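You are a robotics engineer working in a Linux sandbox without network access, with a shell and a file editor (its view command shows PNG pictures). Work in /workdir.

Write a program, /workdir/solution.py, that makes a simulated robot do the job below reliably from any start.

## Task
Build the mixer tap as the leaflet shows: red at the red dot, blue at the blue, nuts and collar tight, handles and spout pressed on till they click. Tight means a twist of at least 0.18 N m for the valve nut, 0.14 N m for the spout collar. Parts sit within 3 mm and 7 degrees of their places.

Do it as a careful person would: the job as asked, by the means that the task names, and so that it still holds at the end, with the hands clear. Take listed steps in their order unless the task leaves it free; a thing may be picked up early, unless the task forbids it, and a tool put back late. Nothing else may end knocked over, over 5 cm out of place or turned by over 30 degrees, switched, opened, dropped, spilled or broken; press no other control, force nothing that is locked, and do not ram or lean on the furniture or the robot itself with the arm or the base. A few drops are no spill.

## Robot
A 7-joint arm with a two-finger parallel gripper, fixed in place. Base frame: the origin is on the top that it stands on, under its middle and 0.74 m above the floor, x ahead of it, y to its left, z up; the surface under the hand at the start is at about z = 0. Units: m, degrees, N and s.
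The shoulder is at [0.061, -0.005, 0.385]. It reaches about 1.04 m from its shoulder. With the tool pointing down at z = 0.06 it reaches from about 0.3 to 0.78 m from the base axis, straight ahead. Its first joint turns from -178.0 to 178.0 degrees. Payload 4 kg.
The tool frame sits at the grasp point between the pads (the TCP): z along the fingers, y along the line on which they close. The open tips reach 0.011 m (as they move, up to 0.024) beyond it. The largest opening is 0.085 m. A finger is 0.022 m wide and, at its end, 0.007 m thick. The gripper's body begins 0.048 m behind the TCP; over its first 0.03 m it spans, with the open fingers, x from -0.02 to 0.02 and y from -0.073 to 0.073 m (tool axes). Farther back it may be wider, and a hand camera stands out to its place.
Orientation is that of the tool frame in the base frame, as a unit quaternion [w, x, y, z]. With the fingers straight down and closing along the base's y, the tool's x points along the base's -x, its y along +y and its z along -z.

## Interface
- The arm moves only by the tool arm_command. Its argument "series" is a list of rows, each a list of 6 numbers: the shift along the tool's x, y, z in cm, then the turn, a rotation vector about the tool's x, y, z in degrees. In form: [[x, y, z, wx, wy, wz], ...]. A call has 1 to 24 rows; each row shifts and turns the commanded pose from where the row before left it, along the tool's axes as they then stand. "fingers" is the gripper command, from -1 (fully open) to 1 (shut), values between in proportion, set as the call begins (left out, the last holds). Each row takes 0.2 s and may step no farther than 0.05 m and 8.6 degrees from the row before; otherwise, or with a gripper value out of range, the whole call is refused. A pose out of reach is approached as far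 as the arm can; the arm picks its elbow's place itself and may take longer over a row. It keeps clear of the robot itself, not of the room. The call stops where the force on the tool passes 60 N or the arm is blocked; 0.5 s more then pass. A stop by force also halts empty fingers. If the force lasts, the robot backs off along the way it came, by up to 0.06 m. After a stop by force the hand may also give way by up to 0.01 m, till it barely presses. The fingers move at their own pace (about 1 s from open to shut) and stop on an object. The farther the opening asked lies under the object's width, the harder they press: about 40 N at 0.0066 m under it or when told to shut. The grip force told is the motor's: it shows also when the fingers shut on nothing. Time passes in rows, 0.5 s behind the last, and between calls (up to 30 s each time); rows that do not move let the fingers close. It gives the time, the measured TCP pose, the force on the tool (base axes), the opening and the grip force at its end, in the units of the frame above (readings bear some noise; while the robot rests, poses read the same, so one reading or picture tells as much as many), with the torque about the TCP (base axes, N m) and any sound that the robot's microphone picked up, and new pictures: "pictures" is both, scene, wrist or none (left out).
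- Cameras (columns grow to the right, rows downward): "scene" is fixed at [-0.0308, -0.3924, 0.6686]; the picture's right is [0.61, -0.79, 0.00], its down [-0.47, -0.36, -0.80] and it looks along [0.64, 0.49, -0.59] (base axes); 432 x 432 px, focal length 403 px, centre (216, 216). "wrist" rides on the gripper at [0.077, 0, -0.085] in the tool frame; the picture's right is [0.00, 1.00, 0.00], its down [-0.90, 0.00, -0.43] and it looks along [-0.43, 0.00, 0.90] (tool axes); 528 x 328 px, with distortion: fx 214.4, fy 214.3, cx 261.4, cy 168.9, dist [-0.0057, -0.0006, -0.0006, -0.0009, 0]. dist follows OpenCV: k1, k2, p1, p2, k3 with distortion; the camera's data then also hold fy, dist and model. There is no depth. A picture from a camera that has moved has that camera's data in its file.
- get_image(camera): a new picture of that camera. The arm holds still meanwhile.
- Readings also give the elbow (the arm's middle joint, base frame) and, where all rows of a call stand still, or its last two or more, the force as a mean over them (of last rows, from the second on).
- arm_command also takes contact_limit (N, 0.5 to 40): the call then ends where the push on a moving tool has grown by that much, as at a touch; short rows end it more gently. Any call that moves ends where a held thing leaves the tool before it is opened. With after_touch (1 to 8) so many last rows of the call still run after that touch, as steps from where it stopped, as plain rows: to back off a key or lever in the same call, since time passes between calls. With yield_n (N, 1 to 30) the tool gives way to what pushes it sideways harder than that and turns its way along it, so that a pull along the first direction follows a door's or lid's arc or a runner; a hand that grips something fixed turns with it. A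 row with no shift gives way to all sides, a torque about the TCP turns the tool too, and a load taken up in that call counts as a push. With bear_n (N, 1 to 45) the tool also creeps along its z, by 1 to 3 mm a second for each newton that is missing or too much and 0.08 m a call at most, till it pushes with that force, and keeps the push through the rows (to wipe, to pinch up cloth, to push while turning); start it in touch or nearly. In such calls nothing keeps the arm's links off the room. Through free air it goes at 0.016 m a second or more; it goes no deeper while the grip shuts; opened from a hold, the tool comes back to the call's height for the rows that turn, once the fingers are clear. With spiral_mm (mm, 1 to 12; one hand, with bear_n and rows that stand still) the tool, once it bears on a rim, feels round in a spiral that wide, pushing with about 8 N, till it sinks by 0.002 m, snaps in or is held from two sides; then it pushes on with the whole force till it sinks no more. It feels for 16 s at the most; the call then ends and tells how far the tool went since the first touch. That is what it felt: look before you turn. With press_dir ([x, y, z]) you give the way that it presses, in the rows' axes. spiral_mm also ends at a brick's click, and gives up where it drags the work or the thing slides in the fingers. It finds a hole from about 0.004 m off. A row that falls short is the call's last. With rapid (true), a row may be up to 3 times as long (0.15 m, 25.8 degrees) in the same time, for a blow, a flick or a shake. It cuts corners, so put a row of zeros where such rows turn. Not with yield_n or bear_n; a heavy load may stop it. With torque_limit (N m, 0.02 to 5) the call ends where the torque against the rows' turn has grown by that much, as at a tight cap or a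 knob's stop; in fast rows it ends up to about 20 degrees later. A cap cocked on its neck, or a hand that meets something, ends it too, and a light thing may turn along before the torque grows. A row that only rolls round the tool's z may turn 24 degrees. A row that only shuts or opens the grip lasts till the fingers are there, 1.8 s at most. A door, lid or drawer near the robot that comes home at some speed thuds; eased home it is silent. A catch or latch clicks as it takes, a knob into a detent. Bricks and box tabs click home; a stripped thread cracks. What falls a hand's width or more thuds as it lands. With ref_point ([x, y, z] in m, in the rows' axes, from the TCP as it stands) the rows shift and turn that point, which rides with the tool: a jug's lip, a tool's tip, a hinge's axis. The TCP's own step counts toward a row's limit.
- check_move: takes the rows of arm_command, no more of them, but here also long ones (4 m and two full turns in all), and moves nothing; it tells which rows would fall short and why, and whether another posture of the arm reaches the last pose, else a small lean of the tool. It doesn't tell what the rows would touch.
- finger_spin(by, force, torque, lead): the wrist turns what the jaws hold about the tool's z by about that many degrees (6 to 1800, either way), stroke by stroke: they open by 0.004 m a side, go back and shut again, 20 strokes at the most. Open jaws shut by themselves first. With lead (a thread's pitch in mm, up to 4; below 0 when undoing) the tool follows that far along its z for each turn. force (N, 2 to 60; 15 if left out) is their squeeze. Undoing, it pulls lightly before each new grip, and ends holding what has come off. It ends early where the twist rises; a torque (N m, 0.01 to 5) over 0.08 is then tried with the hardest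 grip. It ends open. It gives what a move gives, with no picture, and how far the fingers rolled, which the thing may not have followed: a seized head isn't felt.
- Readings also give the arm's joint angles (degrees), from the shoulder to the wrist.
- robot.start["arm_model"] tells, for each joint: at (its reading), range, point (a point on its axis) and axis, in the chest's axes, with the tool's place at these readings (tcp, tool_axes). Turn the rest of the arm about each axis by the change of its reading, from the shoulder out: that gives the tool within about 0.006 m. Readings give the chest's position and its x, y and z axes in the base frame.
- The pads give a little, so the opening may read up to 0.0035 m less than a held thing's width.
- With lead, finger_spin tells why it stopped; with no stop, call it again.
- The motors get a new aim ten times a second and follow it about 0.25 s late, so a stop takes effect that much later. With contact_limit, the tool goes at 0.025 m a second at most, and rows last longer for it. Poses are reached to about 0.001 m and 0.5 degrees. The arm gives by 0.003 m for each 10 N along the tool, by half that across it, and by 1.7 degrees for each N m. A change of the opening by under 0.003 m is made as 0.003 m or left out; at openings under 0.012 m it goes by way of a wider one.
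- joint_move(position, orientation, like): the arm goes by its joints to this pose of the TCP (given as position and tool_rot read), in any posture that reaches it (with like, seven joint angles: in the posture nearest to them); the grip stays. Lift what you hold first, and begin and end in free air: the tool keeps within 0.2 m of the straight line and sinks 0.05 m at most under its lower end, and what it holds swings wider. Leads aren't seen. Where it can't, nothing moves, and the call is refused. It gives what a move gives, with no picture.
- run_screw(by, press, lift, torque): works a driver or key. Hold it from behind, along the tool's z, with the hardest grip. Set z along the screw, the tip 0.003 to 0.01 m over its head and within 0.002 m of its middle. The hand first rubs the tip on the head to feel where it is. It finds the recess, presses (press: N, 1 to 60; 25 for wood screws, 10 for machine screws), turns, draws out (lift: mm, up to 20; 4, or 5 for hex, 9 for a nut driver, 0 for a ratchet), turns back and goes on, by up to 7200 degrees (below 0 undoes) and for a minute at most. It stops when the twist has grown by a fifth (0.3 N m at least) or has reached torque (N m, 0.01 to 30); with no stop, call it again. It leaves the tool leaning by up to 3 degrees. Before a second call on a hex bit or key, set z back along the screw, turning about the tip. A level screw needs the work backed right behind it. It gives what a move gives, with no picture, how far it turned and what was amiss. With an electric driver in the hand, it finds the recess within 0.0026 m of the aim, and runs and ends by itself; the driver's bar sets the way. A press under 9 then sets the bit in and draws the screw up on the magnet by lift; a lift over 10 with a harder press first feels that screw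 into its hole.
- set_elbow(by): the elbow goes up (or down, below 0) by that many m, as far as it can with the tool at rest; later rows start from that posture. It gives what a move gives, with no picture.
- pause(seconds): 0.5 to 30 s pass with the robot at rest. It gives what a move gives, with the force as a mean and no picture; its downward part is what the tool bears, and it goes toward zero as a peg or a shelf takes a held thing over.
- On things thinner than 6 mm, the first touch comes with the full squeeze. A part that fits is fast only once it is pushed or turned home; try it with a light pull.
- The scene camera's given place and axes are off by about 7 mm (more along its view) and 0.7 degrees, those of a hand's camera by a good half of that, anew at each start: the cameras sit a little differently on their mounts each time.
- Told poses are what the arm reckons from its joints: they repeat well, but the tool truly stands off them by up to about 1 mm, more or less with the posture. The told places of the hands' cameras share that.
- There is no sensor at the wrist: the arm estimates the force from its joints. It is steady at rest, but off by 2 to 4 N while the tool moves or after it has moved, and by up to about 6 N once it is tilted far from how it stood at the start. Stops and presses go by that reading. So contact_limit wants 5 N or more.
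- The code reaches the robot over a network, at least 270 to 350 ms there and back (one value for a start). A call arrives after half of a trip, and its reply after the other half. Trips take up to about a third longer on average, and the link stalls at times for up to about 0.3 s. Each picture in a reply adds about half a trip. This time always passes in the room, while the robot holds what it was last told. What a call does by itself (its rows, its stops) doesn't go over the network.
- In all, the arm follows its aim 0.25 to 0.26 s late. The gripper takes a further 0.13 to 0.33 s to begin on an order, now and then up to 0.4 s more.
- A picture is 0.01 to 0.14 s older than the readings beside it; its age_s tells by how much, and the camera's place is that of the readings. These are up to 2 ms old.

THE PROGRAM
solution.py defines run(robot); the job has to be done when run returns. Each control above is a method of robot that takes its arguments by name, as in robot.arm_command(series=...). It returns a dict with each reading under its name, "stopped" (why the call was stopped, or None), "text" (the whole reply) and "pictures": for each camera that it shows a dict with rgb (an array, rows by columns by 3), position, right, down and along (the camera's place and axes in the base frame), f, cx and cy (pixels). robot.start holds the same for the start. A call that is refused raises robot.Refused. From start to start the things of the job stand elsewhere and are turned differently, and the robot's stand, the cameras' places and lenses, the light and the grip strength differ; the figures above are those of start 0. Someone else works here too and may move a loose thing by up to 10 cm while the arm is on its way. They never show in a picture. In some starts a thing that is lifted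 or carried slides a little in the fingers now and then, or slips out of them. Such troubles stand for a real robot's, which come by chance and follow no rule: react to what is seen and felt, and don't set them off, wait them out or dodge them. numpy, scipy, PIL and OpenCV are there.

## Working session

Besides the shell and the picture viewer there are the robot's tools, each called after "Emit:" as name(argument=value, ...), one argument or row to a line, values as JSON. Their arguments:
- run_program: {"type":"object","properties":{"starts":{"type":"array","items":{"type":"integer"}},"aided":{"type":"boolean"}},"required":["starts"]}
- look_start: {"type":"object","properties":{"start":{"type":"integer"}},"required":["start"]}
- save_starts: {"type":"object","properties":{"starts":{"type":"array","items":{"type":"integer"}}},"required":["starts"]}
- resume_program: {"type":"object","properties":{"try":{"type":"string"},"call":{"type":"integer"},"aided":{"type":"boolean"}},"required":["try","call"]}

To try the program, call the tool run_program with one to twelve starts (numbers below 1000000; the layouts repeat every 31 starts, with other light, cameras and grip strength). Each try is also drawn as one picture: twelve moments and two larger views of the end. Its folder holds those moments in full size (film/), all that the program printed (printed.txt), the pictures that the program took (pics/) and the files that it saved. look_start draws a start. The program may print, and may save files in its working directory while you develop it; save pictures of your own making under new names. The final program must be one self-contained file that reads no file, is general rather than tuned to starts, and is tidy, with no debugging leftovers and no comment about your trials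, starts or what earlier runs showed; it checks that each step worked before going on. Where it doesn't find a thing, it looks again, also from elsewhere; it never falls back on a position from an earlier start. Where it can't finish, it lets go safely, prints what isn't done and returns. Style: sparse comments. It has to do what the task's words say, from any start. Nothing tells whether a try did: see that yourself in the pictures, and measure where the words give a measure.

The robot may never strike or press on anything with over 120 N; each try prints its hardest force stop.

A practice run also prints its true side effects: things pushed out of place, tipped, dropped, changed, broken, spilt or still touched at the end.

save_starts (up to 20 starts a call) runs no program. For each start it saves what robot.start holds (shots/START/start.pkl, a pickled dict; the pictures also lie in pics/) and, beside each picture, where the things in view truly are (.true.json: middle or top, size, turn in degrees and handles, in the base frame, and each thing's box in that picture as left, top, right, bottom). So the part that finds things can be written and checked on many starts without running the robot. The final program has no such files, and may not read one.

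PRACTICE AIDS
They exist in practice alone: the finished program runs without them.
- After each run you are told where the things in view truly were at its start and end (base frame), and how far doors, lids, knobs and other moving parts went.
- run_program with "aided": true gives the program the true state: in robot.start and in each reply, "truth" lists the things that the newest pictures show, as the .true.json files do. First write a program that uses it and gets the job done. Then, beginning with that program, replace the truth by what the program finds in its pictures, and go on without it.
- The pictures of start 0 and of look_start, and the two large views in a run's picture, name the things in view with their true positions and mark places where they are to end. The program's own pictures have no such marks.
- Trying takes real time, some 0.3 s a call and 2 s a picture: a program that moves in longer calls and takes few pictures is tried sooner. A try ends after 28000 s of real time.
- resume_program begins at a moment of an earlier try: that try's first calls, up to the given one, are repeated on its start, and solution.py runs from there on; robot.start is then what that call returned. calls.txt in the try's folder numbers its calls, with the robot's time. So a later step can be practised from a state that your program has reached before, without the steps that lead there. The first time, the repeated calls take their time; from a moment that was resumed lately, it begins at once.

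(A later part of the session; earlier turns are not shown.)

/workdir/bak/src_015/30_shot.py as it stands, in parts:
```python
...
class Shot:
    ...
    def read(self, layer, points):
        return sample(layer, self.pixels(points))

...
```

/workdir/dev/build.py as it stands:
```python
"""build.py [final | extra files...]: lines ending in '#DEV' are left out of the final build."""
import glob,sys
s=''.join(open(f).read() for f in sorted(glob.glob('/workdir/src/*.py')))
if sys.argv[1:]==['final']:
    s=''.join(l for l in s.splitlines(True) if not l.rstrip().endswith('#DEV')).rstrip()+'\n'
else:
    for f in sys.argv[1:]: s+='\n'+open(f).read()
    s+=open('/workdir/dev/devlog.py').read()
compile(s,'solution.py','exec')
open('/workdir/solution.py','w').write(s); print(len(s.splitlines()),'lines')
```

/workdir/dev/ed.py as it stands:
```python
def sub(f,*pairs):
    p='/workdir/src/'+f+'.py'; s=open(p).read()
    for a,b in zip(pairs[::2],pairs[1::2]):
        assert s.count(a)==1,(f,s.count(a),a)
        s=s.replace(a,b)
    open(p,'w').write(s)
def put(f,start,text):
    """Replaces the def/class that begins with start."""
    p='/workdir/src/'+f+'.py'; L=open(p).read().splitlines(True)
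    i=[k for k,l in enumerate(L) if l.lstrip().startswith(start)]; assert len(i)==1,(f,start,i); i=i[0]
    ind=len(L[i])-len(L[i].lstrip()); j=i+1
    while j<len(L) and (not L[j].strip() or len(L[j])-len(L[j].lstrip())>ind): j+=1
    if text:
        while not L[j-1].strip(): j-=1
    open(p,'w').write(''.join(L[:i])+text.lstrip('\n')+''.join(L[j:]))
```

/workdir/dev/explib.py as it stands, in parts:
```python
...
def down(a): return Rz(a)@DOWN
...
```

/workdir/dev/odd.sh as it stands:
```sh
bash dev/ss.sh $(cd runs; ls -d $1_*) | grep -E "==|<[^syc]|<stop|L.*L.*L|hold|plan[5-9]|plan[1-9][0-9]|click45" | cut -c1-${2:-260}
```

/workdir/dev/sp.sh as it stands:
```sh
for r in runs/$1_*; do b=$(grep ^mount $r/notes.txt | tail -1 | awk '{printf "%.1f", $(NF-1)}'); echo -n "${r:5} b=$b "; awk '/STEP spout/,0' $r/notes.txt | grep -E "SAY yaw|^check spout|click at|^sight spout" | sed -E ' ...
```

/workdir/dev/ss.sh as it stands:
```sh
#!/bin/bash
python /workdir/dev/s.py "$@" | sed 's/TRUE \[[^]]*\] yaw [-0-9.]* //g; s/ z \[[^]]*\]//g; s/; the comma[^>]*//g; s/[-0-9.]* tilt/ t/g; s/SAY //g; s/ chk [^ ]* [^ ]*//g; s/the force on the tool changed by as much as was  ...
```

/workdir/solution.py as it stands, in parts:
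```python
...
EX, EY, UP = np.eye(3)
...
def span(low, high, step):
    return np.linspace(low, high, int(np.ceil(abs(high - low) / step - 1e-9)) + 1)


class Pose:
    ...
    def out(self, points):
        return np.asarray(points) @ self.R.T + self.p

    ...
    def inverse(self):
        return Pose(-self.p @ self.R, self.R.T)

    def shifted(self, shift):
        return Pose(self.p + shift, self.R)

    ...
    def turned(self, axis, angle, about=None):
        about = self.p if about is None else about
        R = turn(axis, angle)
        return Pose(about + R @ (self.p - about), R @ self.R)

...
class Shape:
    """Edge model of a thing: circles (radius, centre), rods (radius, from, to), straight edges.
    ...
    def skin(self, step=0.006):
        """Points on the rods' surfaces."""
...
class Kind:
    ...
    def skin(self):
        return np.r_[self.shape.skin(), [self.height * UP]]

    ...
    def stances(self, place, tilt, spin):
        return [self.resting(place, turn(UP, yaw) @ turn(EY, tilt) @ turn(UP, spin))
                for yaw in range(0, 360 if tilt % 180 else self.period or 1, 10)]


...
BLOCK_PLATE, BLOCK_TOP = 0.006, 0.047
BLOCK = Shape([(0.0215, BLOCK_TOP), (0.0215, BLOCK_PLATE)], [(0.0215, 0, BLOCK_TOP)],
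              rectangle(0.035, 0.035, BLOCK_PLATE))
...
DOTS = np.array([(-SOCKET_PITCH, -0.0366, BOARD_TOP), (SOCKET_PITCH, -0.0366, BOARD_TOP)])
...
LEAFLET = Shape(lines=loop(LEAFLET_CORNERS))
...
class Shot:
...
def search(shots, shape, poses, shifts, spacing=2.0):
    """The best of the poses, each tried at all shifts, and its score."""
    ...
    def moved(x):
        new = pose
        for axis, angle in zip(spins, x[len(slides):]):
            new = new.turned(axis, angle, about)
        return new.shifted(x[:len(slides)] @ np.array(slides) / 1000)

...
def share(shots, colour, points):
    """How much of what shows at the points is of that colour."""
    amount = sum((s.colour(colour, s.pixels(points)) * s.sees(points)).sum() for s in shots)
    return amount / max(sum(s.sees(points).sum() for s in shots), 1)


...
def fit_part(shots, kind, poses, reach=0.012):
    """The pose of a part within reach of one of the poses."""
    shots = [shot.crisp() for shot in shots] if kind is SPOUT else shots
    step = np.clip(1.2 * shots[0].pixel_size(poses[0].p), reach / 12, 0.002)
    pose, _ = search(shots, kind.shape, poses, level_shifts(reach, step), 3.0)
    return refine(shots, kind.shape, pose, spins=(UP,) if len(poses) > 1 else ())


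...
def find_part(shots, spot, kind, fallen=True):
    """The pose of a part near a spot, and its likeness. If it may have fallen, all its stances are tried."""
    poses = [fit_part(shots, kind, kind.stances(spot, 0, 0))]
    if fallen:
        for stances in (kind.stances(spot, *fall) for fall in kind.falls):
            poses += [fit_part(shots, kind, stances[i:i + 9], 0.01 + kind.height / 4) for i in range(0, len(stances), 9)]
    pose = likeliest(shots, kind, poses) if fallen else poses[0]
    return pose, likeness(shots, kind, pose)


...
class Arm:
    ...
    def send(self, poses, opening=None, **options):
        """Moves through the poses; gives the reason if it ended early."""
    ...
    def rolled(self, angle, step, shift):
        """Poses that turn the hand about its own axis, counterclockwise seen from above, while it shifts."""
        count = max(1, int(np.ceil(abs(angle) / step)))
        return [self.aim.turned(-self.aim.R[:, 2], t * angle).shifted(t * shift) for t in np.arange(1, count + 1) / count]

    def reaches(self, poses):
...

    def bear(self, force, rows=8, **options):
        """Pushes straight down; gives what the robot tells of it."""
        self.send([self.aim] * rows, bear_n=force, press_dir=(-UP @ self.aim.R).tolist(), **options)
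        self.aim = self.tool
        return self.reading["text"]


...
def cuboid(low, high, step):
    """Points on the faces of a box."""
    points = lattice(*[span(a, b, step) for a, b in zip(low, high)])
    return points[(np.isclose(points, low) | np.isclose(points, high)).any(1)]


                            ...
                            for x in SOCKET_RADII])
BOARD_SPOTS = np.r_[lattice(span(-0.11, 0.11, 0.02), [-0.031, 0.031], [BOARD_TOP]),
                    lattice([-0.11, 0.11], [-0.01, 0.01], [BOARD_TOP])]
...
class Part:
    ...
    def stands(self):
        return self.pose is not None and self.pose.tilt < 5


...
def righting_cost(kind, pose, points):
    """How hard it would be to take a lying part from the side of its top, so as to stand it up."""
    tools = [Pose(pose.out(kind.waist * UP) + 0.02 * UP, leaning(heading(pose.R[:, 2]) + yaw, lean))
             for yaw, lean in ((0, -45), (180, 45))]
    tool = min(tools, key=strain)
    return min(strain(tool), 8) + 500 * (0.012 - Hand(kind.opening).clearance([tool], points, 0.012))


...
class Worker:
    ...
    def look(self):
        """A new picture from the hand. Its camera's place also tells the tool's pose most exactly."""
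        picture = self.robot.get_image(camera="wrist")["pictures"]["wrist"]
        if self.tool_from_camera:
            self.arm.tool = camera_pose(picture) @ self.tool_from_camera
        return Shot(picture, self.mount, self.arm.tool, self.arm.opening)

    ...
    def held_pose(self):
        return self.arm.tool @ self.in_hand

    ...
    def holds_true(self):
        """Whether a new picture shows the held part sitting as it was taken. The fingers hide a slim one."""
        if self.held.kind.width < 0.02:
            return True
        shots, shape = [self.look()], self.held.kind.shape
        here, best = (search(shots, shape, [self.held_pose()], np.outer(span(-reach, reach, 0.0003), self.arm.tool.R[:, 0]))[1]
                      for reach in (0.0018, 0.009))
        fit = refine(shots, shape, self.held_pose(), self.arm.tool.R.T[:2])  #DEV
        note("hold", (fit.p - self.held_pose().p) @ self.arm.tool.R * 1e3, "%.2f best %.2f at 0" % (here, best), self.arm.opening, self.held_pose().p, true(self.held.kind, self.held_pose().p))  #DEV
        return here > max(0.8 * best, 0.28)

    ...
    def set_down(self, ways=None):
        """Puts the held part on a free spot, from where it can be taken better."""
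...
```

Emit:
run_program(
  starts=[101,102,103,104,105,106],
  aided=true,
)

```text
start 101: the program ran to its end; ended at 991 s after 568 calls; force stops 0; side effects: none; picture: runs/050_start101/film.png
truly, at the start (base frame, m): seat seal middle [0.249, 0.22, 0.007], turned -27.0 degrees; red cartridge middle [0.218, 0.779, 0.027], turned 40.0 degrees; valve shroud middle [0.318, 0.369, 0.014], turned -15.0 degrees; seat seal middle [0.302, 0.661, 0.007], turned -179.0 degrees; blue cartridge middle [0.317, 0.467, 0.027], turned -154.0 degrees; valve shroud middle [0.282, 0.582, 0.014], turned -173.0 degrees; spout bush middle [0.249, 0.491, 0.014], turned -119.0 degrees; valve nut middle [0.201, 0.35, 0.007], turned 153.0 degrees; red tap handle middle [0.043, 0.38, 0.014], turned 100.0 degrees; valve nut middle [0.322, 0.756, 0.007], turned -163.0 degrees; blue tap handle middle [0.116, 0.8, 0.014], turned 22.0 degrees; spout collar middle [0.073, 0.456, 0.007], turned 72.0 degrees; swan spout middle [0.062, 0.656, 0.089], turned 30.0 degrees
truly, at the end (base frame, m): valve shroud middle [0.17, 0.635, 0.074], turned 15.0 degrees; valve shroud middle [0.17, 0.486, 0.074], turned -163.0 degrees; red tap handle middle [0.17, 0.485, 0.104], turned 90.0 degrees; blue tap handle middle [0.17, 0.634, 0.104], turned -1.0 degrees; spout collar middle [0.17, 0.56, 0.071], turned 81.0 degrees; swan spout middle [0.216, 0.561, 0.129], turned 91.0 degrees; spout block middle [0.038, 0.696, 0.024], turned 119.0 degrees; leaflet middle [-0.138, 0.458, 0.133], turned 87.0 degrees
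The tap is built.

start 102: the program ran to its end; ended at 1120 s after 620 calls; force stops 0; side effects: none; picture: runs/050_start102/film.png
truly, at the start (base frame, m): seat seal middle [0.671, 0.15, 0.007], turned -69.0 degrees; red cartridge middle [0.555, 0.365, 0.027], turned 28.0 degrees; valve shroud middle [0.804, 0.357, 0.014], turned 155.0 degrees; seat seal middle [0.636, 0.334, 0.007], turned -133.0 degrees; blue cartridge middle [0.731, 0.436, 0.027], turned 79.0 degrees; valve shroud middle [0.269, 0.242, 0.014], turned 83.0 degrees; spout bush middle [0.541, 0.305, 0.014], turned 10.0 degrees; valve nut middle [0.815, 0.257, 0.007], turned 37.0 degrees; red tap handle middle [0.821, 0.125, 0.014], turned -111.0 degrees; valve nut middle [0.2, 0.278, 0.007], turned 29.0 degrees; blue tap handle middle [0.365, 0.055, 0.014], turned -122.0 degrees; spout collar middle [0.64, 0.075, 0.007], turned 170.0 degrees; swan spout middle [0.583, 0.085, 0.089], turned 80.0 degrees
truly, at the end (base frame, m): valve shroud middle [0.665, 0.22, 0.074], turned 125.0 degrees; valve shroud middle [0.515, 0.22, 0.074], turned 63.0 degrees; red tap handle middle [0.664, 0.22, 0.104], turned -90.0 degrees; blue tap handle middle [0.515, 0.22, 0.104], turned -90.0 degrees; spout collar middle [0.59, 0.22, 0.071], turned 156.0 degrees; swan spout middle [0.59, 0.266, 0.129], turned -180.0 degrees; spout block middle [0.538, 0.094, 0.024], turned 166.0 degrees; leaflet middle [0.668, -0.086, 0.133], turned 175.0 degrees
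Trying the nut again: stopped in row 6: the held thing left the tool; the commanded pose is now the measured one.
Trying the collar again: stopped in row 4: the held thing left the tool; the commanded pose is now the measured one.
The tap is built.

start 103: the program ran to its end; ended at 968 s after 546 calls; force stops 0; side effects: none; picture: runs/050_start103/film.png
truly, at the start (base frame, m): seat seal middle [0.577, 0.08, 0.007], turned -20.0 degrees; red cartridge middle [0.715, 0.123, 0.027], turned -49.0 degrees; valve shroud middle [0.429, 0.08, 0.014], turned -92.0 degrees; seat seal middle [0.614, -0.012, 0.007], turned -74.0 degrees; blue cartridge middle [0.327, 0.171, 0.027], turned -176.0 degrees; valve shroud middle [0.655, 0.069, 0.014], turned -32.0 degrees; spout bush middle [0.318, 0.112, 0.014], turned 32.0 degrees; valve nut middle [0.239, 0.14, 0.007], turned -96.0 degrees; red tap handle middle [0.476, 0.286, 0.014], turned -77.0 degrees; valve nut middle [0.824, 0.146, 0.007], turned 15.0 degrees; blue tap handle middle [0.813, 0.241, 0.014], turned -98.0 degrees; spout collar middle [0.533, 0.367, 0.007], turned 4.0 degrees; swan spout middle [0.609, 0.289, 0.089], turned -96.0 degrees
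truly, at the end (base frame, m): valve shroud middle [0.635, 0.18, 0.074], turned -82.0 degrees; valve shroud middle [0.485, 0.18, 0.074], turned -21.0 degrees; red tap handle middle [0.485, 0.18, 0.104], turned -91.0 degrees; blue tap handle middle [0.634, 0.18, 0.104], turned -90.0 degrees; spout collar middle [0.56, 0.18, 0.071], turned -26.0 degrees; swan spout middle [0.561, 0.134, 0.129], turned 1.0 degrees; spout block middle [0.656, 0.285, 0.024], turned -5.0 degrees; leaflet middle [0.574, 0.507, 0.133], turned 1.0 degrees
The tap is built.

start 104: the program ran to its end; ended at 1018 s after 581 calls; force stops 0; side effects: none; picture: runs/050_start104/film.png
truly, at the start (base frame, m): seat seal middle [0.507, 0.084, 0.007], turned 99.0 degrees; red cartridge middle [0.571, 0.097, 0.027], turned -32.0 degrees; valve shroud middle [0.422, 0.098, 0.014], turned 65.0 degrees; seat seal middle [0.737, 0.193, 0.007], turned 173.0 degrees; blue cartridge middle [0.662, 0.056, 0.027], turned -118.0 degrees; valve shroud middle [0.833, 0.223, 0.014], turned -77.0 degrees; spout bush middle [0.554, 0.142, 0.014], turned 86.0 degrees; valve nut middle [0.267, 0.201, 0.007], turned 45.0 degrees; red tap handle middle [0.299, 0.301, 0.014], turned -63.0 degrees; valve nut middle [0.815, 0.111, 0.007], turned -148.0 degrees; blue tap handle middle [0.723, 0.314, 0.014], turned 120.0 degrees; spout collar middle [0.5, 0.333, 0.007], turned 4.0 degrees; swan spout middle [0.557, 0.337, 0.089], turned -86.0 degrees
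truly, at the end (base frame, m): valve shroud middle [0.486, 0.23, 0.074], turned 76.0 degrees; valve shroud middle [0.635, 0.23, 0.074], turned -58.0 degrees; red tap handle middle [0.485, 0.23, 0.104], turned -90.0 degrees; blue tap handle middle [0.634, 0.23, 0.104], turned -179.0 degrees; spout collar middle [0.56, 0.23, 0.071], turned -76.0 degrees; swan spout middle [0.56, 0.184, 0.129], turned 0.0 degrees; spout block middle [0.604, 0.341, 0.024], turned 1.0 degrees; leaflet middle [0.634, 0.524, 0.133], turned 3.0 degrees
The tap is built.

start 105: the program ran to its end; ended at 996 s after 555 calls; force stops 0; side effects: none; picture: runs/050_start105/film.png
truly, at the start (base frame, m): seat seal middle [0.331, 0.377, 0.007], turned -132.0 degrees; red cartridge middle [0.687, 0.236, 0.027], turned -37.0 degrees; valve shroud middle [0.206, 0.046, 0.014], turned -162.0 degrees; seat seal middle [0.6, 0.622, 0.007], turned 33.0 degrees; blue cartridge middle [0.448, 0.1, 0.027], turned 144.0 degrees; valve shroud middle [0.649, 0.503, 0.014], turned -94.0 degrees; spout bush middle [0.585, 0.244, 0.014], turned -175.0 degrees; valve nut middle [0.326, 0.107, 0.007], turned 24.0 degrees; red tap handle middle [0.24, 0.147, 0.014], turned 117.0 degrees; valve nut middle [0.638, 0.379, 0.007], turned 138.0 degrees; blue tap handle middle [0.533, 0.549, 0.014], turned 74.0 degrees; spout collar middle [0.311, 0.269, 0.007], turned 174.0 degrees; swan spout middle [0.422, 0.383, 0.089], turned -20.0 degrees
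truly, at the end (base frame, m): valve shroud middle [0.499, 0.329, 0.074], turned -136.0 degrees; valve shroud middle [0.393, 0.223, 0.074], turned -99.0 degrees; red tap handle middle [0.393, 0.222, 0.104], turned 45.0 degrees; blue tap handle middle [0.498, 0.328, 0.104], turned 45.0 degrees; spout collar middle [0.445, 0.276, 0.071], turned -151.0 degrees; swan spout middle [0.478, 0.244, 0.129], turned 45.0 degrees; spout block middle [0.439, 0.427, 0.024], turned 68.0 degrees; leaflet middle [0.264, 0.531, 0.133], turned 42.0 degrees
The tap is built.

start 106: the program ran to its end; ended at 1016 s after 560 calls; force stops 0; side effects: none; picture: runs/050_start106/film.png
truly, at the start (base frame, m): seat seal middle [0.401, 0.642, 0.007], turned -148.0 degrees; red cartridge middle [-0.074, 0.289, 0.027], turned -103.0 degrees; valve shroud middle [0.131, 0.568, 0.014], turned 54.0 degrees; seat seal middle [0.384, 0.487, 0.007], turned -47.0 degrees; blue cartridge middle [0.493, 0.622, 0.027], turned -142.0 degrees; valve shroud middle [0.049, 0.528, 0.014], turned -138.0 degrees; spout bush middle [0.272, 0.592, 0.014], turned -120.0 degrees; valve nut middle [0.206, 0.751, 0.007], turned 71.0 degrees; red tap handle middle [0.457, 0.532, 0.014], turned 180.0 degrees; valve nut middle [0.08, 0.437, 0.007], turned 10.0 degrees; blue tap handle middle [0.099, 0.343, 0.014], turned -32.0 degrees; spout collar middle [0.292, 0.39, 0.007], turned -140.0 degrees; swan spout middle [0.248, 0.353, 0.089], turned 130.0 degrees; spout block middle [0.212, 0.322, 0.024], turned -140.0 degrees
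truly, at the end (base frame, m): valve shroud middle [0.315, 0.555, 0.074], turned 39.0 degrees; valve shroud middle [0.209, 0.449, 0.074], turned -153.0 degrees; red tap handle middle [0.315, 0.555, 0.104], turned -135.0 degrees; blue tap handle middle [0.209, 0.449, 0.104], turned -45.0 degrees; spout collar middle [0.262, 0.502, 0.071], turned -164.0 degrees; swan spout middle [0.229, 0.534, 0.129], turned -135.0 degrees; spout block middle [0.213, 0.322, 0.024], turned -142.0 degrees; leaflet middle [0.433, 0.247, 0.133], turned -134.0 degrees
The tap is built.
```

```bash
cd /workdir && bash dev/odd.sh 050; bash dev/sp.sh 050; grep -h "^twist" runs/050_*/notes.txt | cut -c1-12 | tr '\n' ' '; cp -r src bak/src_050
```

```text
== 050_start101
== 050_start102
nut: T #210heard: thud | stopped in row 6 <stopped in row 6: the held thing left the tool> <close 0 1] yaw  t 0> T L0.6sssssss(.03)s(.62)s(.26)
collar: <swing -60.0 0.071 0.000 0.000 lean 0> T T <stopped in row 4: the held thing left the tool> <close 0 4] yaw  t 0> T L1.0sssssss(.61)s(.40)
spout: T L28.7 L28.7 L28.8 L28.8 L29.0 L28.6 L-0.7 <yaw -1.7 0.43 .269] yaw -178.0 til> <yaw 0.5 0.46 .269] yaw -179.0 til> click32 <cpu 52>
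== 050_start103
== 050_start104
blue han: T L0.4 click45
== 050_start105
blue han: T L-0.1 click45
== 050_start106
bush: plan5.4/6.0 T T L-0.4
red hand: T L-0.0 click45
050_start101 b=90.0 sight -80+90 T9.0 t1 [e 5.0 s0.67 T85.0] [e 2.6 s0.64 T87.0] [e 1.1 s0.70 T89.0] c20 chk 0.54/1.1 T91.0 
050_start102 b=-180.0 sight -71+90 T19.0 t1 [e -1.7 s0.43 T-178.0] [e 0.5 s0.46 T-179.0] c32 chk 0.32/0.1 T-180.0 
050_start103 b=0.1 sight 174+90 T-96.0 t1 [e 0.4 s0.75 T0.0] c20 chk 0.55/0.7 T1.0 
050_start104 b=-0.0 sight 123+90 T-146.0 t1 [e -2.5 s0.74 T2.0] [e -1.2 s0.75 T1.0] c32 chk 0.55/0.9 T0.0 
050_start105 b=45.0 sight -140+90 T-50.0 t1 [e 2.2 s0.79 T42.0] [e 0.5 s0.81 T44.0] c20 chk 0.65/0.1 T45.0 
050_start106 b=-135.0 sight -20+90 T70.0 t1 [e -0.0 s0.49 T-135.0] c20 chk 0.45/0.3 T-135.0 
twist 0.14 [ twist 0.58 [ twist 0.18 [ twist 0.25 [ twist 0.23 [ twist 0.52 [ twist 0.50 [ twist 0.21 [ twist 0.36 [ twist 0.21 [ twist 0.38 [ twist 0.29 [ twist 0.59 [ twist 0.03 [ twist 0.62 [ twist 0.26 [ twist 0.61 [ twist 0.40 [ twist 0.14 [ twist 0.46 [ twist 0.12 [ twist 0.27 [ twist 0.09 [ twist 0.46 [ twist 0.61 [ twist 0.21 [ twist 0.67 [ twist 0.15 [ twist 0.27 [ twist 0.13 [ twist 0.19 [ twist 0.54 [ twist 0.30 [ twist 0.46 [ twist 0.55 [ twist -0.13  twist 0.18 [ twist 0.64 [ twist 0.02 [ twist 0.62 [ twist 0.63 [ twist 0.19 [ twist 0.42 [ twist 0.49 [ twist 0.62 [ twist 0.39 [ twist 0.68 [ twist 0.24 [ twist 0.50 [ twist 0.48 [ twist 0.13 [ twist 0.45 [ twist 0.29 [ twist 0.29 [ twist 0.48 [ twist 0.17 [ twist 0.22 [ twist 0.24 [ twist 0.24 [ 
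```

View /workdir/runs/050_start102/film.png

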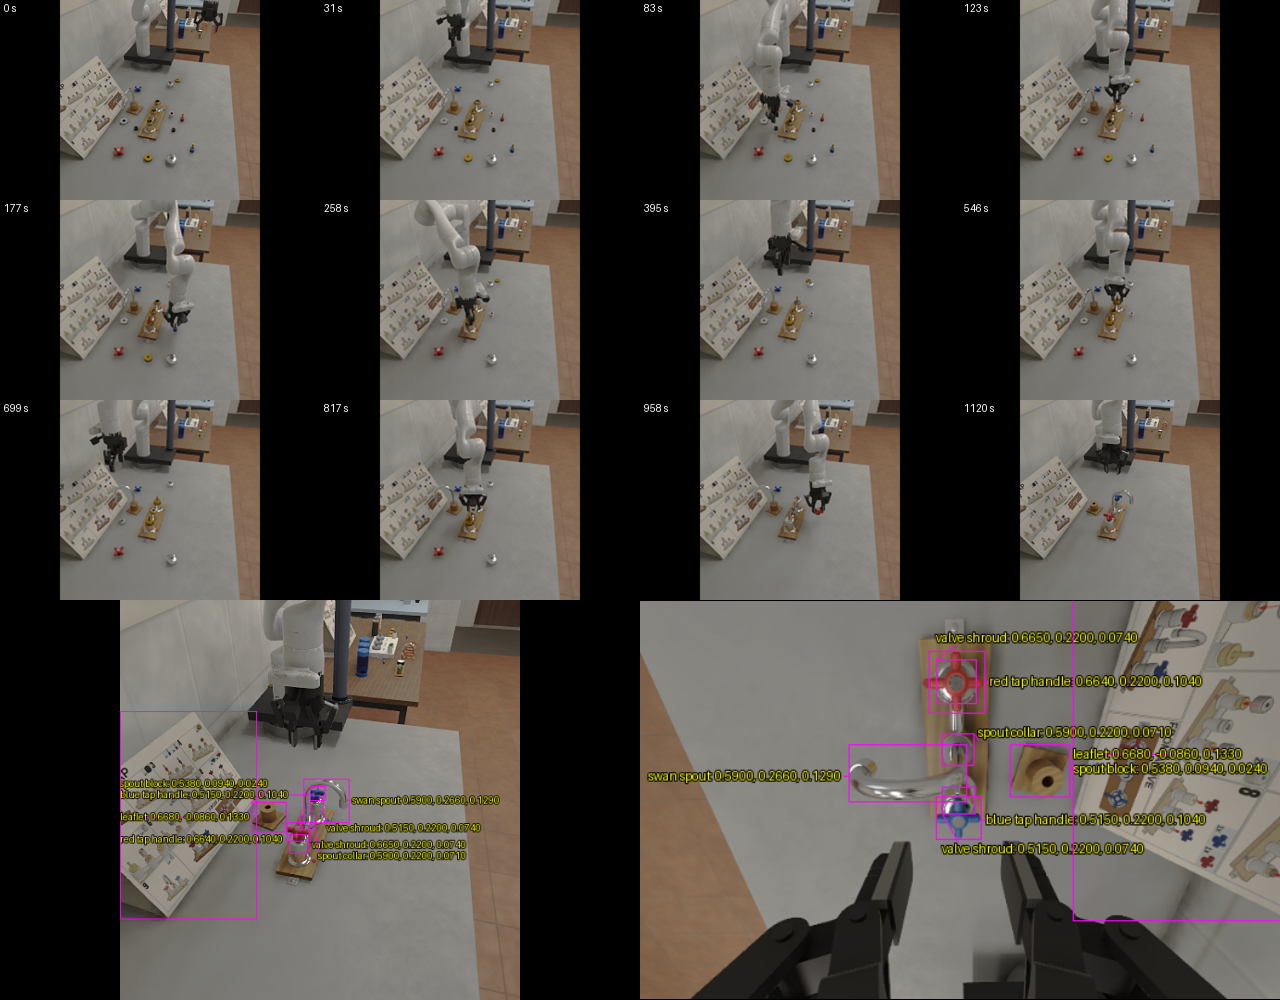

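```bash
cd /workdir && python - <<'EOF'
import glob,re,collections
c=collections.Counter(); ex=[]
for f in sorted(glob.glob('runs/0[345]*/notes.txt')):
    L=open(f).read().splitlines()
    for i,l in enumerate(L):
        if l.startswith('click at'):
            n=0
            while 'bear_n' in L[i-1-n]: n+=1
            c[n]+=1
            if n>=3: ex.append((f,L[i-2][:150],L[i-1][:220]))
        if 'did not click' in l and l.startswith('TROUBLE'): c['fail']+=1; print(f,l)
print(c)
for e in ex[-4:]: print(*e,sep='\n')
EOF
python dev/build.py final && grep -nE "note\(|DEV|truth|_tb|sys\." solution.py; python -m pyflakes solution.py 2>&1 | head; awk 'length>120' solution.py | wc -l; grep -n "#" solution.py | grep -v "# ---"
```

```text
Counter({2: 74, 1: 61, 3: 16, 4: 2})
runs/048_start99/notes.txt
  #461 arm_c series=8 bear_n=32 press_d=[-0.006306965657632152, -0.00046392391647769797, 0.9999800032794627] 844.4 [0.488,0.2822,0.1412] [-5.9,-3.7,31
  #462 arm_c series=8 bear_n=45 press_d=[-0.005537097453115143, -0.002309623531364388, 0.9999820029335219] 846.9 [0.4853,0.2805,0.1418] [-12.9,-9.2,44.7] 0.0 31.2 tz -0.06 j[27,46,-10,92,10,43,3] heard: snap
runs/050_start104/notes.txt
  #545 arm_c series=8 bear_n=32 press_d=[-0.0036942673885947486, -0.001531281828822282, 0.9999920037502411] 948.4 [0.6387,0.23,0.1412] [-4.9,-3.1,31.9
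  #546 arm_c series=8 bear_n=45 press_d=[-0.005541373389013609, -0.0022969112640608357, 0.9999820085279579] 951.0 [0.6335,0.2289,0.1412] [-21.2,-8.8,44.7] 0.0 30.6 tz -0.03 j[23,57,4,65,-4,59,26] heard: snap
runs/050_start105/notes.txt
  #520 arm_c series=8 bear_n=32 press_d=[-0.005999922001013987, 0.003999948000675991, 0.9999740003379955] 926.8 [0.5009,0.3313,0.1409] [-7.4,-4.0,31.2
  #521 arm_c series=8 bear_n=45 press_d=[0.0, 0.0059999460004859975, 0.9999820001619987] 929.2 [0.4977,0.3286,0.1413] [-16.0,-11.7,44.9] 0.0 35.6 tz -0.06 j[34,49,-5,84,5,48,-41] heard: snap
runs/050_start106/notes.txt
  #507 arm_c series=8 bear_n=32 press_d=[-0.002828758107172722, 1.600428914949213e-05, 0.9999959989277126] 916.6 [0.3159,0.5587,0.1414] [-3.3,-7.0,31.
  #508 arm_c series=8 bear_n=45 press_d=[-0.0014223826209250284, -0.001406378315766941, 0.9999979994618551] 919.1 [0.3141,0.5551,0.1417] [-9.9,-21.0,45.7] 0.0 25.6 tz -0.11 j[69,56,8,67,-8,58,29] heard: snap
1788 lines
python3.13: No module named pyflakes
9
252:# Chrome mirrors the table, so the shroud's hole is its surest edge and counts four times.
268:# The board's frame: x along it, the coloured dots towards -y.
276:# The leaflet's frame: x along its lower edge, leaning back towards +y.
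```

```bash
cd /workdir && python - <<'EOF'
import glob,re,collections
def short(l): return re.sub(r'press_d=\[[^]]*\]','',l)[:190]
for f in sorted(glob.glob('runs/0[345]*/notes.txt')):
    L=open(f).read().splitlines(); step=''
    for i,l in enumerate(L):
        if l.startswith('STEP'): step=l
        if l.startswith('click at'):
            n=0
            while 'bear_n' in L[i-1-n]: n+=1
            if n==3: print(f,step, short(L[i-1])[30:120])
            if n>=4: print(f,step); print(*map(short,L[i-5:i]),sep='\n')
EOF
```

```text
runs/036_start14/notes.txt STEP blue handle 0 5  968.0 [0.5351,0.2293,0.1417] [-13.0,-5.9,34.2] 0.0 27.3 tz -0.03 j[22,47,-6,88,6,45,15]
runs/036_start29/notes.txt STEP red handle 0 5  872.4 [0.3941,0.2235,0.1418] [-6.5,-3.0,35.7] 0.0 27.8 tz -0.33 j[55,39,30,115,-34,35,-
runs/036_start43/notes.txt STEP blue handle 0 5  1081.4 [0.5011,0.3295,0.1421] [-9.5,-7.6,34.9] 0.0 36.4 tz 0.11 j[37,49,2,83,-2,48,-35]
runs/036_start61/notes.txt STEP blue handle 0 5  998.9 [0.4282,0.2575,0.142] [-6.6,-8.1,35.3] 0.0 33.5 tz -0.1 j[37,40,3,105,-3,35,-32] 
runs/036_start84/notes.txt STEP blue handle 0
  #564 arm_c series=6 contact=5 979.9 [0.6347,0.23,0.1432] [1.6,-1.5,0.2] 0.0 36.9 tz -0.06 j[23,56,3,65,-3,58,25] stopped in row 6: the force on the tool changed by as much as was asked; th
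  #565 arm_c series=8 bear_n=15  982.3 [0.6363,0.2305,0.1424] [-2.1,-2.9,14.4] 0.0 36.4 tz -0.04 j[23,57,3,65,-3,58,25] 
  #566 arm_c series=8 bear_n=25  984.8 [0.6379,0.2306,0.142] [-3.7,-3.2,24.6] 0.0 35.6 tz -0.05 j[23,57,3,64,-3,58,26] 
  #567 arm_c series=8 bear_n=35  987.2 [0.6383,0.2309,0.1415] [-7.0,-4.8,34.8] 0.0 35.8 tz -0.03 j[23,57,3,64,-3,58,25] 
  #568 arm_c series=8 bear_n=45  989.6 [0.6331,0.229,0.1419] [-20.4,-10.2,45.6] 0.0 36.0 tz -0.11 j[23,57,3,65,-3,59,26] heard: snap
runs/037_start65/notes.txt STEP blue handle 0 5  1036.3 [0.5846,0.2789,0.1413] [-13.4,-7.3,34.6] 0.0 29.9 tz -0.13 j[30,54,4,72,-5,55,21
runs/037_start80/notes.txt STEP red handle 0 5  1011.5 [0.4857,0.2299,0.1421] [-7.8,-6.3,35.3] 0.0 37.7 tz -0.08 j[14,45,-23,98,25,42,-
runs/038_start63/notes.txt STEP blue handle 0
  #82 arm_c series=6 contact=5 1376.2 [0.636,0.2793,0.1434] [-0.8,-1.3,2.6] 0.0 31.5 tz 0.19 j[31,60,12,59,-12,63,26] stopped in row 6: the force on the tool changed by as much as was asked;
  #83 arm_c series=8 bear_n=15  1378.7 [0.6369,0.2795,0.143] [-2.6,-3.5,14.8] 0.0 28.9 tz 0.17 j[31,60,12,59,-12,63,26] 
  #84 arm_c series=8 bear_n=25  1381.1 [0.6384,0.2804,0.1425] [-6.0,-4.7,25.1] 0.0 29.3 tz 0.04 j[31,60,12,58,-12,63,26] 
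  #85 arm_c series=8 bear_n=35  1383.5 [0.6395,0.2803,0.1422] [-7.5,-5.5,34.3] 0.0 29.2 tz -0.03 j[31,60,12,58,-12,62,26] 
  #86 arm_c series=8 bear_n=45  1386.0 [0.6347,0.2775,0.1422] [-20.1,-12.0,45.9] 0.0 29.3 tz -0.02 j[31,60,12,59,-12,63,26] heard: snap
runs/039_start69/notes.txt STEP blue handle 0 5  964.3 [0.5352,0.2786,0.1417] [-15.4,-9.6,44.8] 0.0 38.7 tz -0.09 j[31,49,1,83,-1,48,16]
runs/041_start74/notes.txt STEP red handle 0 5  914.9 [0.393,0.2223,0.1418] [-6.3,-8.4,44.4] 0.0 29.9 tz 0.02 j[56,39,33,116,-37,36,2] 
runs/043_start81/notes.txt STEP blue handle 0 5  926.0 [0.5845,0.2789,0.1417] [-19.2,-8.9,44.9] 0.0 30.0 tz 0.22 j[30,54,4,72,-4,55,20] 
runs/046_start81/notes.txt STEP blue handle 0 5  913.6 [0.5846,0.2788,0.1419] [-17.9,-9.3,45.2] 0.0 30.1 tz 0.36 j[32,54,9,72,-9,55,23] 
runs/047_start90/notes.txt STEP red handle 0 5  1075.3 [0.4847,0.2303,0.1419] [-11.1,-7.5,44.9] 0.0 35.0 tz 0.15 j[36,43,12,98,-13,40,2
runs/047_start92/notes.txt STEP blue handle 0 5  1083.7 [0.4284,0.2576,0.1419] [-12.5,-9.5,45.5] 0.0 25.9 tz 0.08 j[51,41,24,106,-26,38,
runs/048_start99/notes.txt STEP red handle 0 5  846.9 [0.4853,0.2805,0.1418] [-12.9,-9.2,44.7] 0.0 31.2 tz -0.06 j[27,46,-10,92,10,43,3
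runs/050_start104/notes.txt STEP blue handle 0 5  951.0 [0.6335,0.2289,0.1412] [-21.2,-8.8,44.7] 0.0 30.6 tz -0.03 j[23,57,4,65,-4,59,26]
runs/050_start105/notes.txt STEP blue handle 0 5  929.2 [0.4977,0.3286,0.1413] [-16.0,-11.7,44.9] 0.0 35.6 tz -0.06 j[34,49,-5,84,5,48,-4
runs/050_start106/notes.txt STEP red handle 0 5  919.1 [0.3141,0.5551,0.1417] [-9.9,-21.0,45.7] 0.0 25.6 tz -0.11 j[69,56,8,67,-8,58,29]
```

```bash
cd /workdir && awk 'length>120 {print FILENAME": "FNR": "$0}' solution.py; python - <<'EOF'
import ast,collections,re
s=open('/workdir/solution.py').read()
t=ast.parse(s)
loads=collections.Counter()
for n in ast.walk(t):
    if isinstance(n,ast.Name) and isinstance(n.ctx,ast.Load): loads[n.id]+=1
    if isinstance(n,ast.Attribute) and isinstance(n.ctx,ast.Load): loads[n.attr]+=1
for n in ast.walk(t):
    if isinstance(n,(ast.FunctionDef,ast.ClassDef)) and not loads[n.name] and not n.name.startswith('__'): print('unused def',n.name)
    if isinstance(n,ast.alias) and not loads[n.asname or n.name]: print('unused import',n.name)
    if isinstance(n,ast.Attribute) and isinstance(n.ctx,ast.Store) and not loads[n.attr]: print('unused attr',n.attr)
    if isinstance(n,ast.FunctionDef):
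        l={m.id for m in ast.walk(n) if isinstance(m,ast.Name) and isinstance(m.ctx,ast.Load)}
        st={m.id for m in ast.walk(n) if isinstance(m,ast.Name) and isinstance(m.ctx,ast.Store)}|{a.arg for a in n.args.args}
        if st-l-{'_','self'}: print(n.name,'unused',st-l-{'_','self'})
for n in t.body:
    if isinstance(n,ast.Assign):
        for m in ast.walk(n.targets[0]):
            if isinstance(m,ast.Name) and not loads[m.id]: print('unused const',m.id)
import builtins
defined={m.id for m in ast.walk(t) if isinstance(m,ast.Name) and isinstance(m.ctx,ast.Store)}|{m.arg for m in ast.walk(t) if isinstance(m,ast.arg)}|{m.name for m in ast.walk(t) if isinstance(m,(ast.FunctionDef,ast.ClassDef,ast.ExceptHandler))}|{m.asname or m.name for m in ast.walk(t) if isinstance(m,ast.alias)}|set(dir(builtins))
print('undefined',{m.id for m in ast.walk(t) if isinstance(m,ast.Name)}-defined)
EOF
grep -n "\.bear(\|about" solution.py; diff <(cat src/*.py) solution.py | grep -c DEV; grep -n "DEV" src/*.py | grep -v "^[^ ]* *note(" 
```

```text
solution.py: 248: SEAL = Kind("seal", "black", ring(0.0098, 0.0138, 0.0037, 0.0037), 0.014, 0.019, 0.007, 0.012, ((90, 0),), coloured=0.55)
solution.py: 250: BUSH = Kind("bush", "pale", ring(0.0111, 0.0265, 0.0086, 0.0086), 0.027, 0.0222, 0.014, 0.022, ((90, 0),), squeeze=0.004)
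solution.py: 610:     pose, _ = search(views, Shape(lines=LEAFLET.lines[:1]), [behind.turned(UP, a) for a in span(-15, 15, 1)], shifts, 8.0)
solution.py: 680:             poses += [fit_part(shots, kind, stances[i:i + 9], 0.01 + kind.height / 4) for i in range(0, len(stances), 9)]
solution.py: 826:         return [self.aim.turned(-self.aim.R[:, 2], t * angle).shifted(t * shift) for t in np.arange(1, count + 1) / count]
solution.py: 950:             groups.append(self.block.out(np.r_[BLOCK.skin(), cuboid((-0.035, -0.035, 0), (0.035, 0.035, BLOCK_PLATE), 0.006)]))
solution.py: 1307:         here, best = (search(shots, shape, [self.held_pose()], np.outer(span(-reach, reach, 0.0003), self.arm.tool.R[:, 0]))[1]
solution.py: 1356:             self.set_down((0 if moved.stands() else righting_cost(part.kind, pose, points), pose @ self.in_hand.inverse())
solution.py: 1500:                 left, right = (share(shots, "red", dot) - share(shots, "blue", dot) for dot in self.table.board.out(DOTS))
undefined set()
78:    def turned(self, axis, angle, about=None):
79:        about = self.p if about is None else about
81:        return Pose(about + R @ (self.p - about), R @ self.R)
509:def refine(shots, shape, pose, slides=(EX, EY), spins=(), about=None):
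510:    """Fits the pose to the edges, sliding along and spinning about the given axes only."""
514:            new = new.turned(axis, angle, about)
721:    """A tool pose as radius, azimuth and height about the shoulder, then roll and lean."""
824:        """Poses that turn the hand about its own axis, counterclockwise seen from above, while it shifts."""
1038:    about its closing line."""
1665:            self.arm.bear(force)
27
src/70_worker.py:293:        fit = refine(shots, shape, self.held_pose(), self.arm.tool.R.T[:2])  #DEV
src/80_job.py:375:        isinstance(trouble, Trouble) or note(_tb.format_exc())  #DEV
```

```bash
cd /workdir && grep -n "refine(" solution.py | grep -c "about"; cat > tmp/e.py <<'EOF'
import sys; sys.path.insert(0,'/workdir/dev')
from ed import *
sub('20_kit',
'''0.014, 0.019, 0.007, 0.012, ((90, 0),), coloured=0.55)''','''0.014, 0.019, 0.007, 0.012, ((90, 0),),
            coloured=0.55)''',
'''0.027, 0.0222, 0.014, 0.022, ((90, 0),), squeeze=0.004)''','''0.027, 0.0222, 0.014, 0.022, ((90, 0),),
            squeeze=0.004)''')
sub('30_shot','spins=(), about=None):','spins=()):','new.turned(axis, angle, about)','new.turned(axis, angle)')
sub('40_find',
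'''    pose, _ = search(views, Shape(lines=LEAFLET.lines[:1]), [behind.turned(UP, a) for a in span(-15, 15, 1)], shifts, 8.0)
''','''    poses = [behind.turned(UP, a) for a in span(-15, 15, 1)]
    pose, _ = search(views, Shape(lines=LEAFLET.lines[:1]), poses, shifts, 8.0)
''',
'''    poses = [fit_part(shots, kind, kind.stances(spot, 0, 0))]
''','''    poses, reach = [fit_part(shots, kind, kind.stances(spot, 0, 0))], 0.01 + kind.height / 4
''',
'stances[i:i + 9], 0.01 + kind.height / 4)','stances[i:i + 9], reach)')
sub('50_arm',
'''        count = max(1, int(np.ceil(abs(angle) / step)))
        return [self.aim.turned(-self.aim.R[:, 2], t * angle).shifted(t * shift) for t in np.arange(1, count + 1) / count]
''','''        count, axis = max(1, int(np.ceil(abs(angle) / step))), -self.aim.R[:, 2]
        return [self.aim.turned(axis, t * angle).shifted(t * shift) for t in np.arange(1, count + 1) / count]
''',
'''    def bear(self, force, rows=8, **options):
        """Pushes straight down; gives what the robot tells of it."""
        self.send([self.aim] * rows, bear_n=force, press_dir=(-UP @ self.aim.R).tolist(), **options)
        self.aim = self.tool
        return self.reading["text"]
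''','''    def bear(self, force):
        """Pushes straight down."""
        self.send([self.aim] * 8, bear_n=force, press_dir=(-UP @ self.aim.R).tolist())
        self.aim = self.tool
''')
sub('60_table',
'''            groups.append(self.block.out(np.r_[BLOCK.skin(), cuboid((-0.035, -0.035, 0), (0.035, 0.035, BLOCK_PLATE), 0.006)]))
''','''            groups.append(self.block.out(BLOCK_POINTS))
''',
'''BOARD_SPOTS = ''','''BLOCK_POINTS = np.r_[BLOCK.skin(), cuboid((-0.035, -0.035, 0), (0.035, 0.035, BLOCK_PLATE), 0.006)]
BOARD_SPOTS = ''')
sub('70_worker',
'''        shots, shape = [self.look()], self.held.kind.shape
        here, best = (search(shots, shape, [self.held_pose()], np.outer(span(-reach, reach, 0.0003), self.arm.tool.R[:, 0]))[1]
''','''        shots, shape, ahead = [self.look()], self.held.kind.shape, self.arm.tool.R[:, 0]
        here, best = (search(shots, shape, [self.held_pose()], np.outer(span(-reach, reach, 0.0003), ahead))[1]
''',
'''            self.set_down((0 if moved.stands() else righting_cost(part.kind, pose, points), pose @ self.in_hand.inverse())
                          for pose in poses)
''','''            self.set_down((0 if moved.stands() else righting_cost(part.kind, pose, points),
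                           pose @ self.in_hand.inverse()) for pose in poses)
''')
sub('80_job',
'''                left, right = (share(shots, "red", dot) - share(shots, "blue", dot) for dot in self.table.board.out(DOTS))
''','''                left, right = (share(shots, "red", dot) - share(shots, "blue", dot)
                               for dot in self.table.board.out(DOTS))
''')
EOF
python tmp/e.py && grep -n "refine(" src/*.py | cut -c1-170 && python dev/build.py final && awk 'length>120' solution.py | wc -l && python -c "import solution" && md5sum solution.py && cp -r src bak/src_051 && cp solution.py bak/final_051.py
```

```text
1
src/30_shot.py:160:def refine(shots, shape, pose, slides=(EX, EY), spins=()):
src/40_find.py:32:            fitted = refine([shot], BOARD, pose.turned(UP, flip), (EX, EY, UP), (UP,))
src/40_find.py:44:        pose = refine([shot], BOARD, pose, (EX, EY, UP), (UP,))
src/40_find.py:86:    pose = refine(views, LEAFLET, search(views, LEAFLET, [pose], shifts, 16.0)[0], spins=(UP,))
src/40_find.py:112:    pose = refine(views, NECK, pose, spins=(UP,))
src/40_find.py:123:        pose = refine(views, BLOCK, search(views, BLOCK, poses, level_shifts(0.02, 0.0025), 4.0)[0], spins=(UP,))
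src/40_find.py:142:    return refine(shots, kind.shape, pose, spins=(UP,) if len(poses) > 1 else ())
src/70_worker.py:149:        pads = refine([Shot(last.picture, self.mount)], pad_edges(last.opening), last.tool, last.tool.R.T[1:])
src/70_worker.py:221:            table.block = refine(shots, BLOCK, search(shots, BLOCK, [table.block], level_shifts(0.03, 0.001))[0])
src/70_worker.py:293:        fit = refine(shots, shape, self.held_pose(), self.arm.tool.R.T[:2])  #DEV
src/80_job.py:49:    pose = refine(shots, shape, pose, (UP,), (UP,) if step.kind.period else ())
src/80_job.py:58:    sagging = refine(shots, NECK, search(shots, NECK, poses, np.zeros((1, 3)))[0], (UP,), (UP, EX, EY))
1792 lines
0
3ba308500b7ba4bf2461446c3b57054a  solution.py
```

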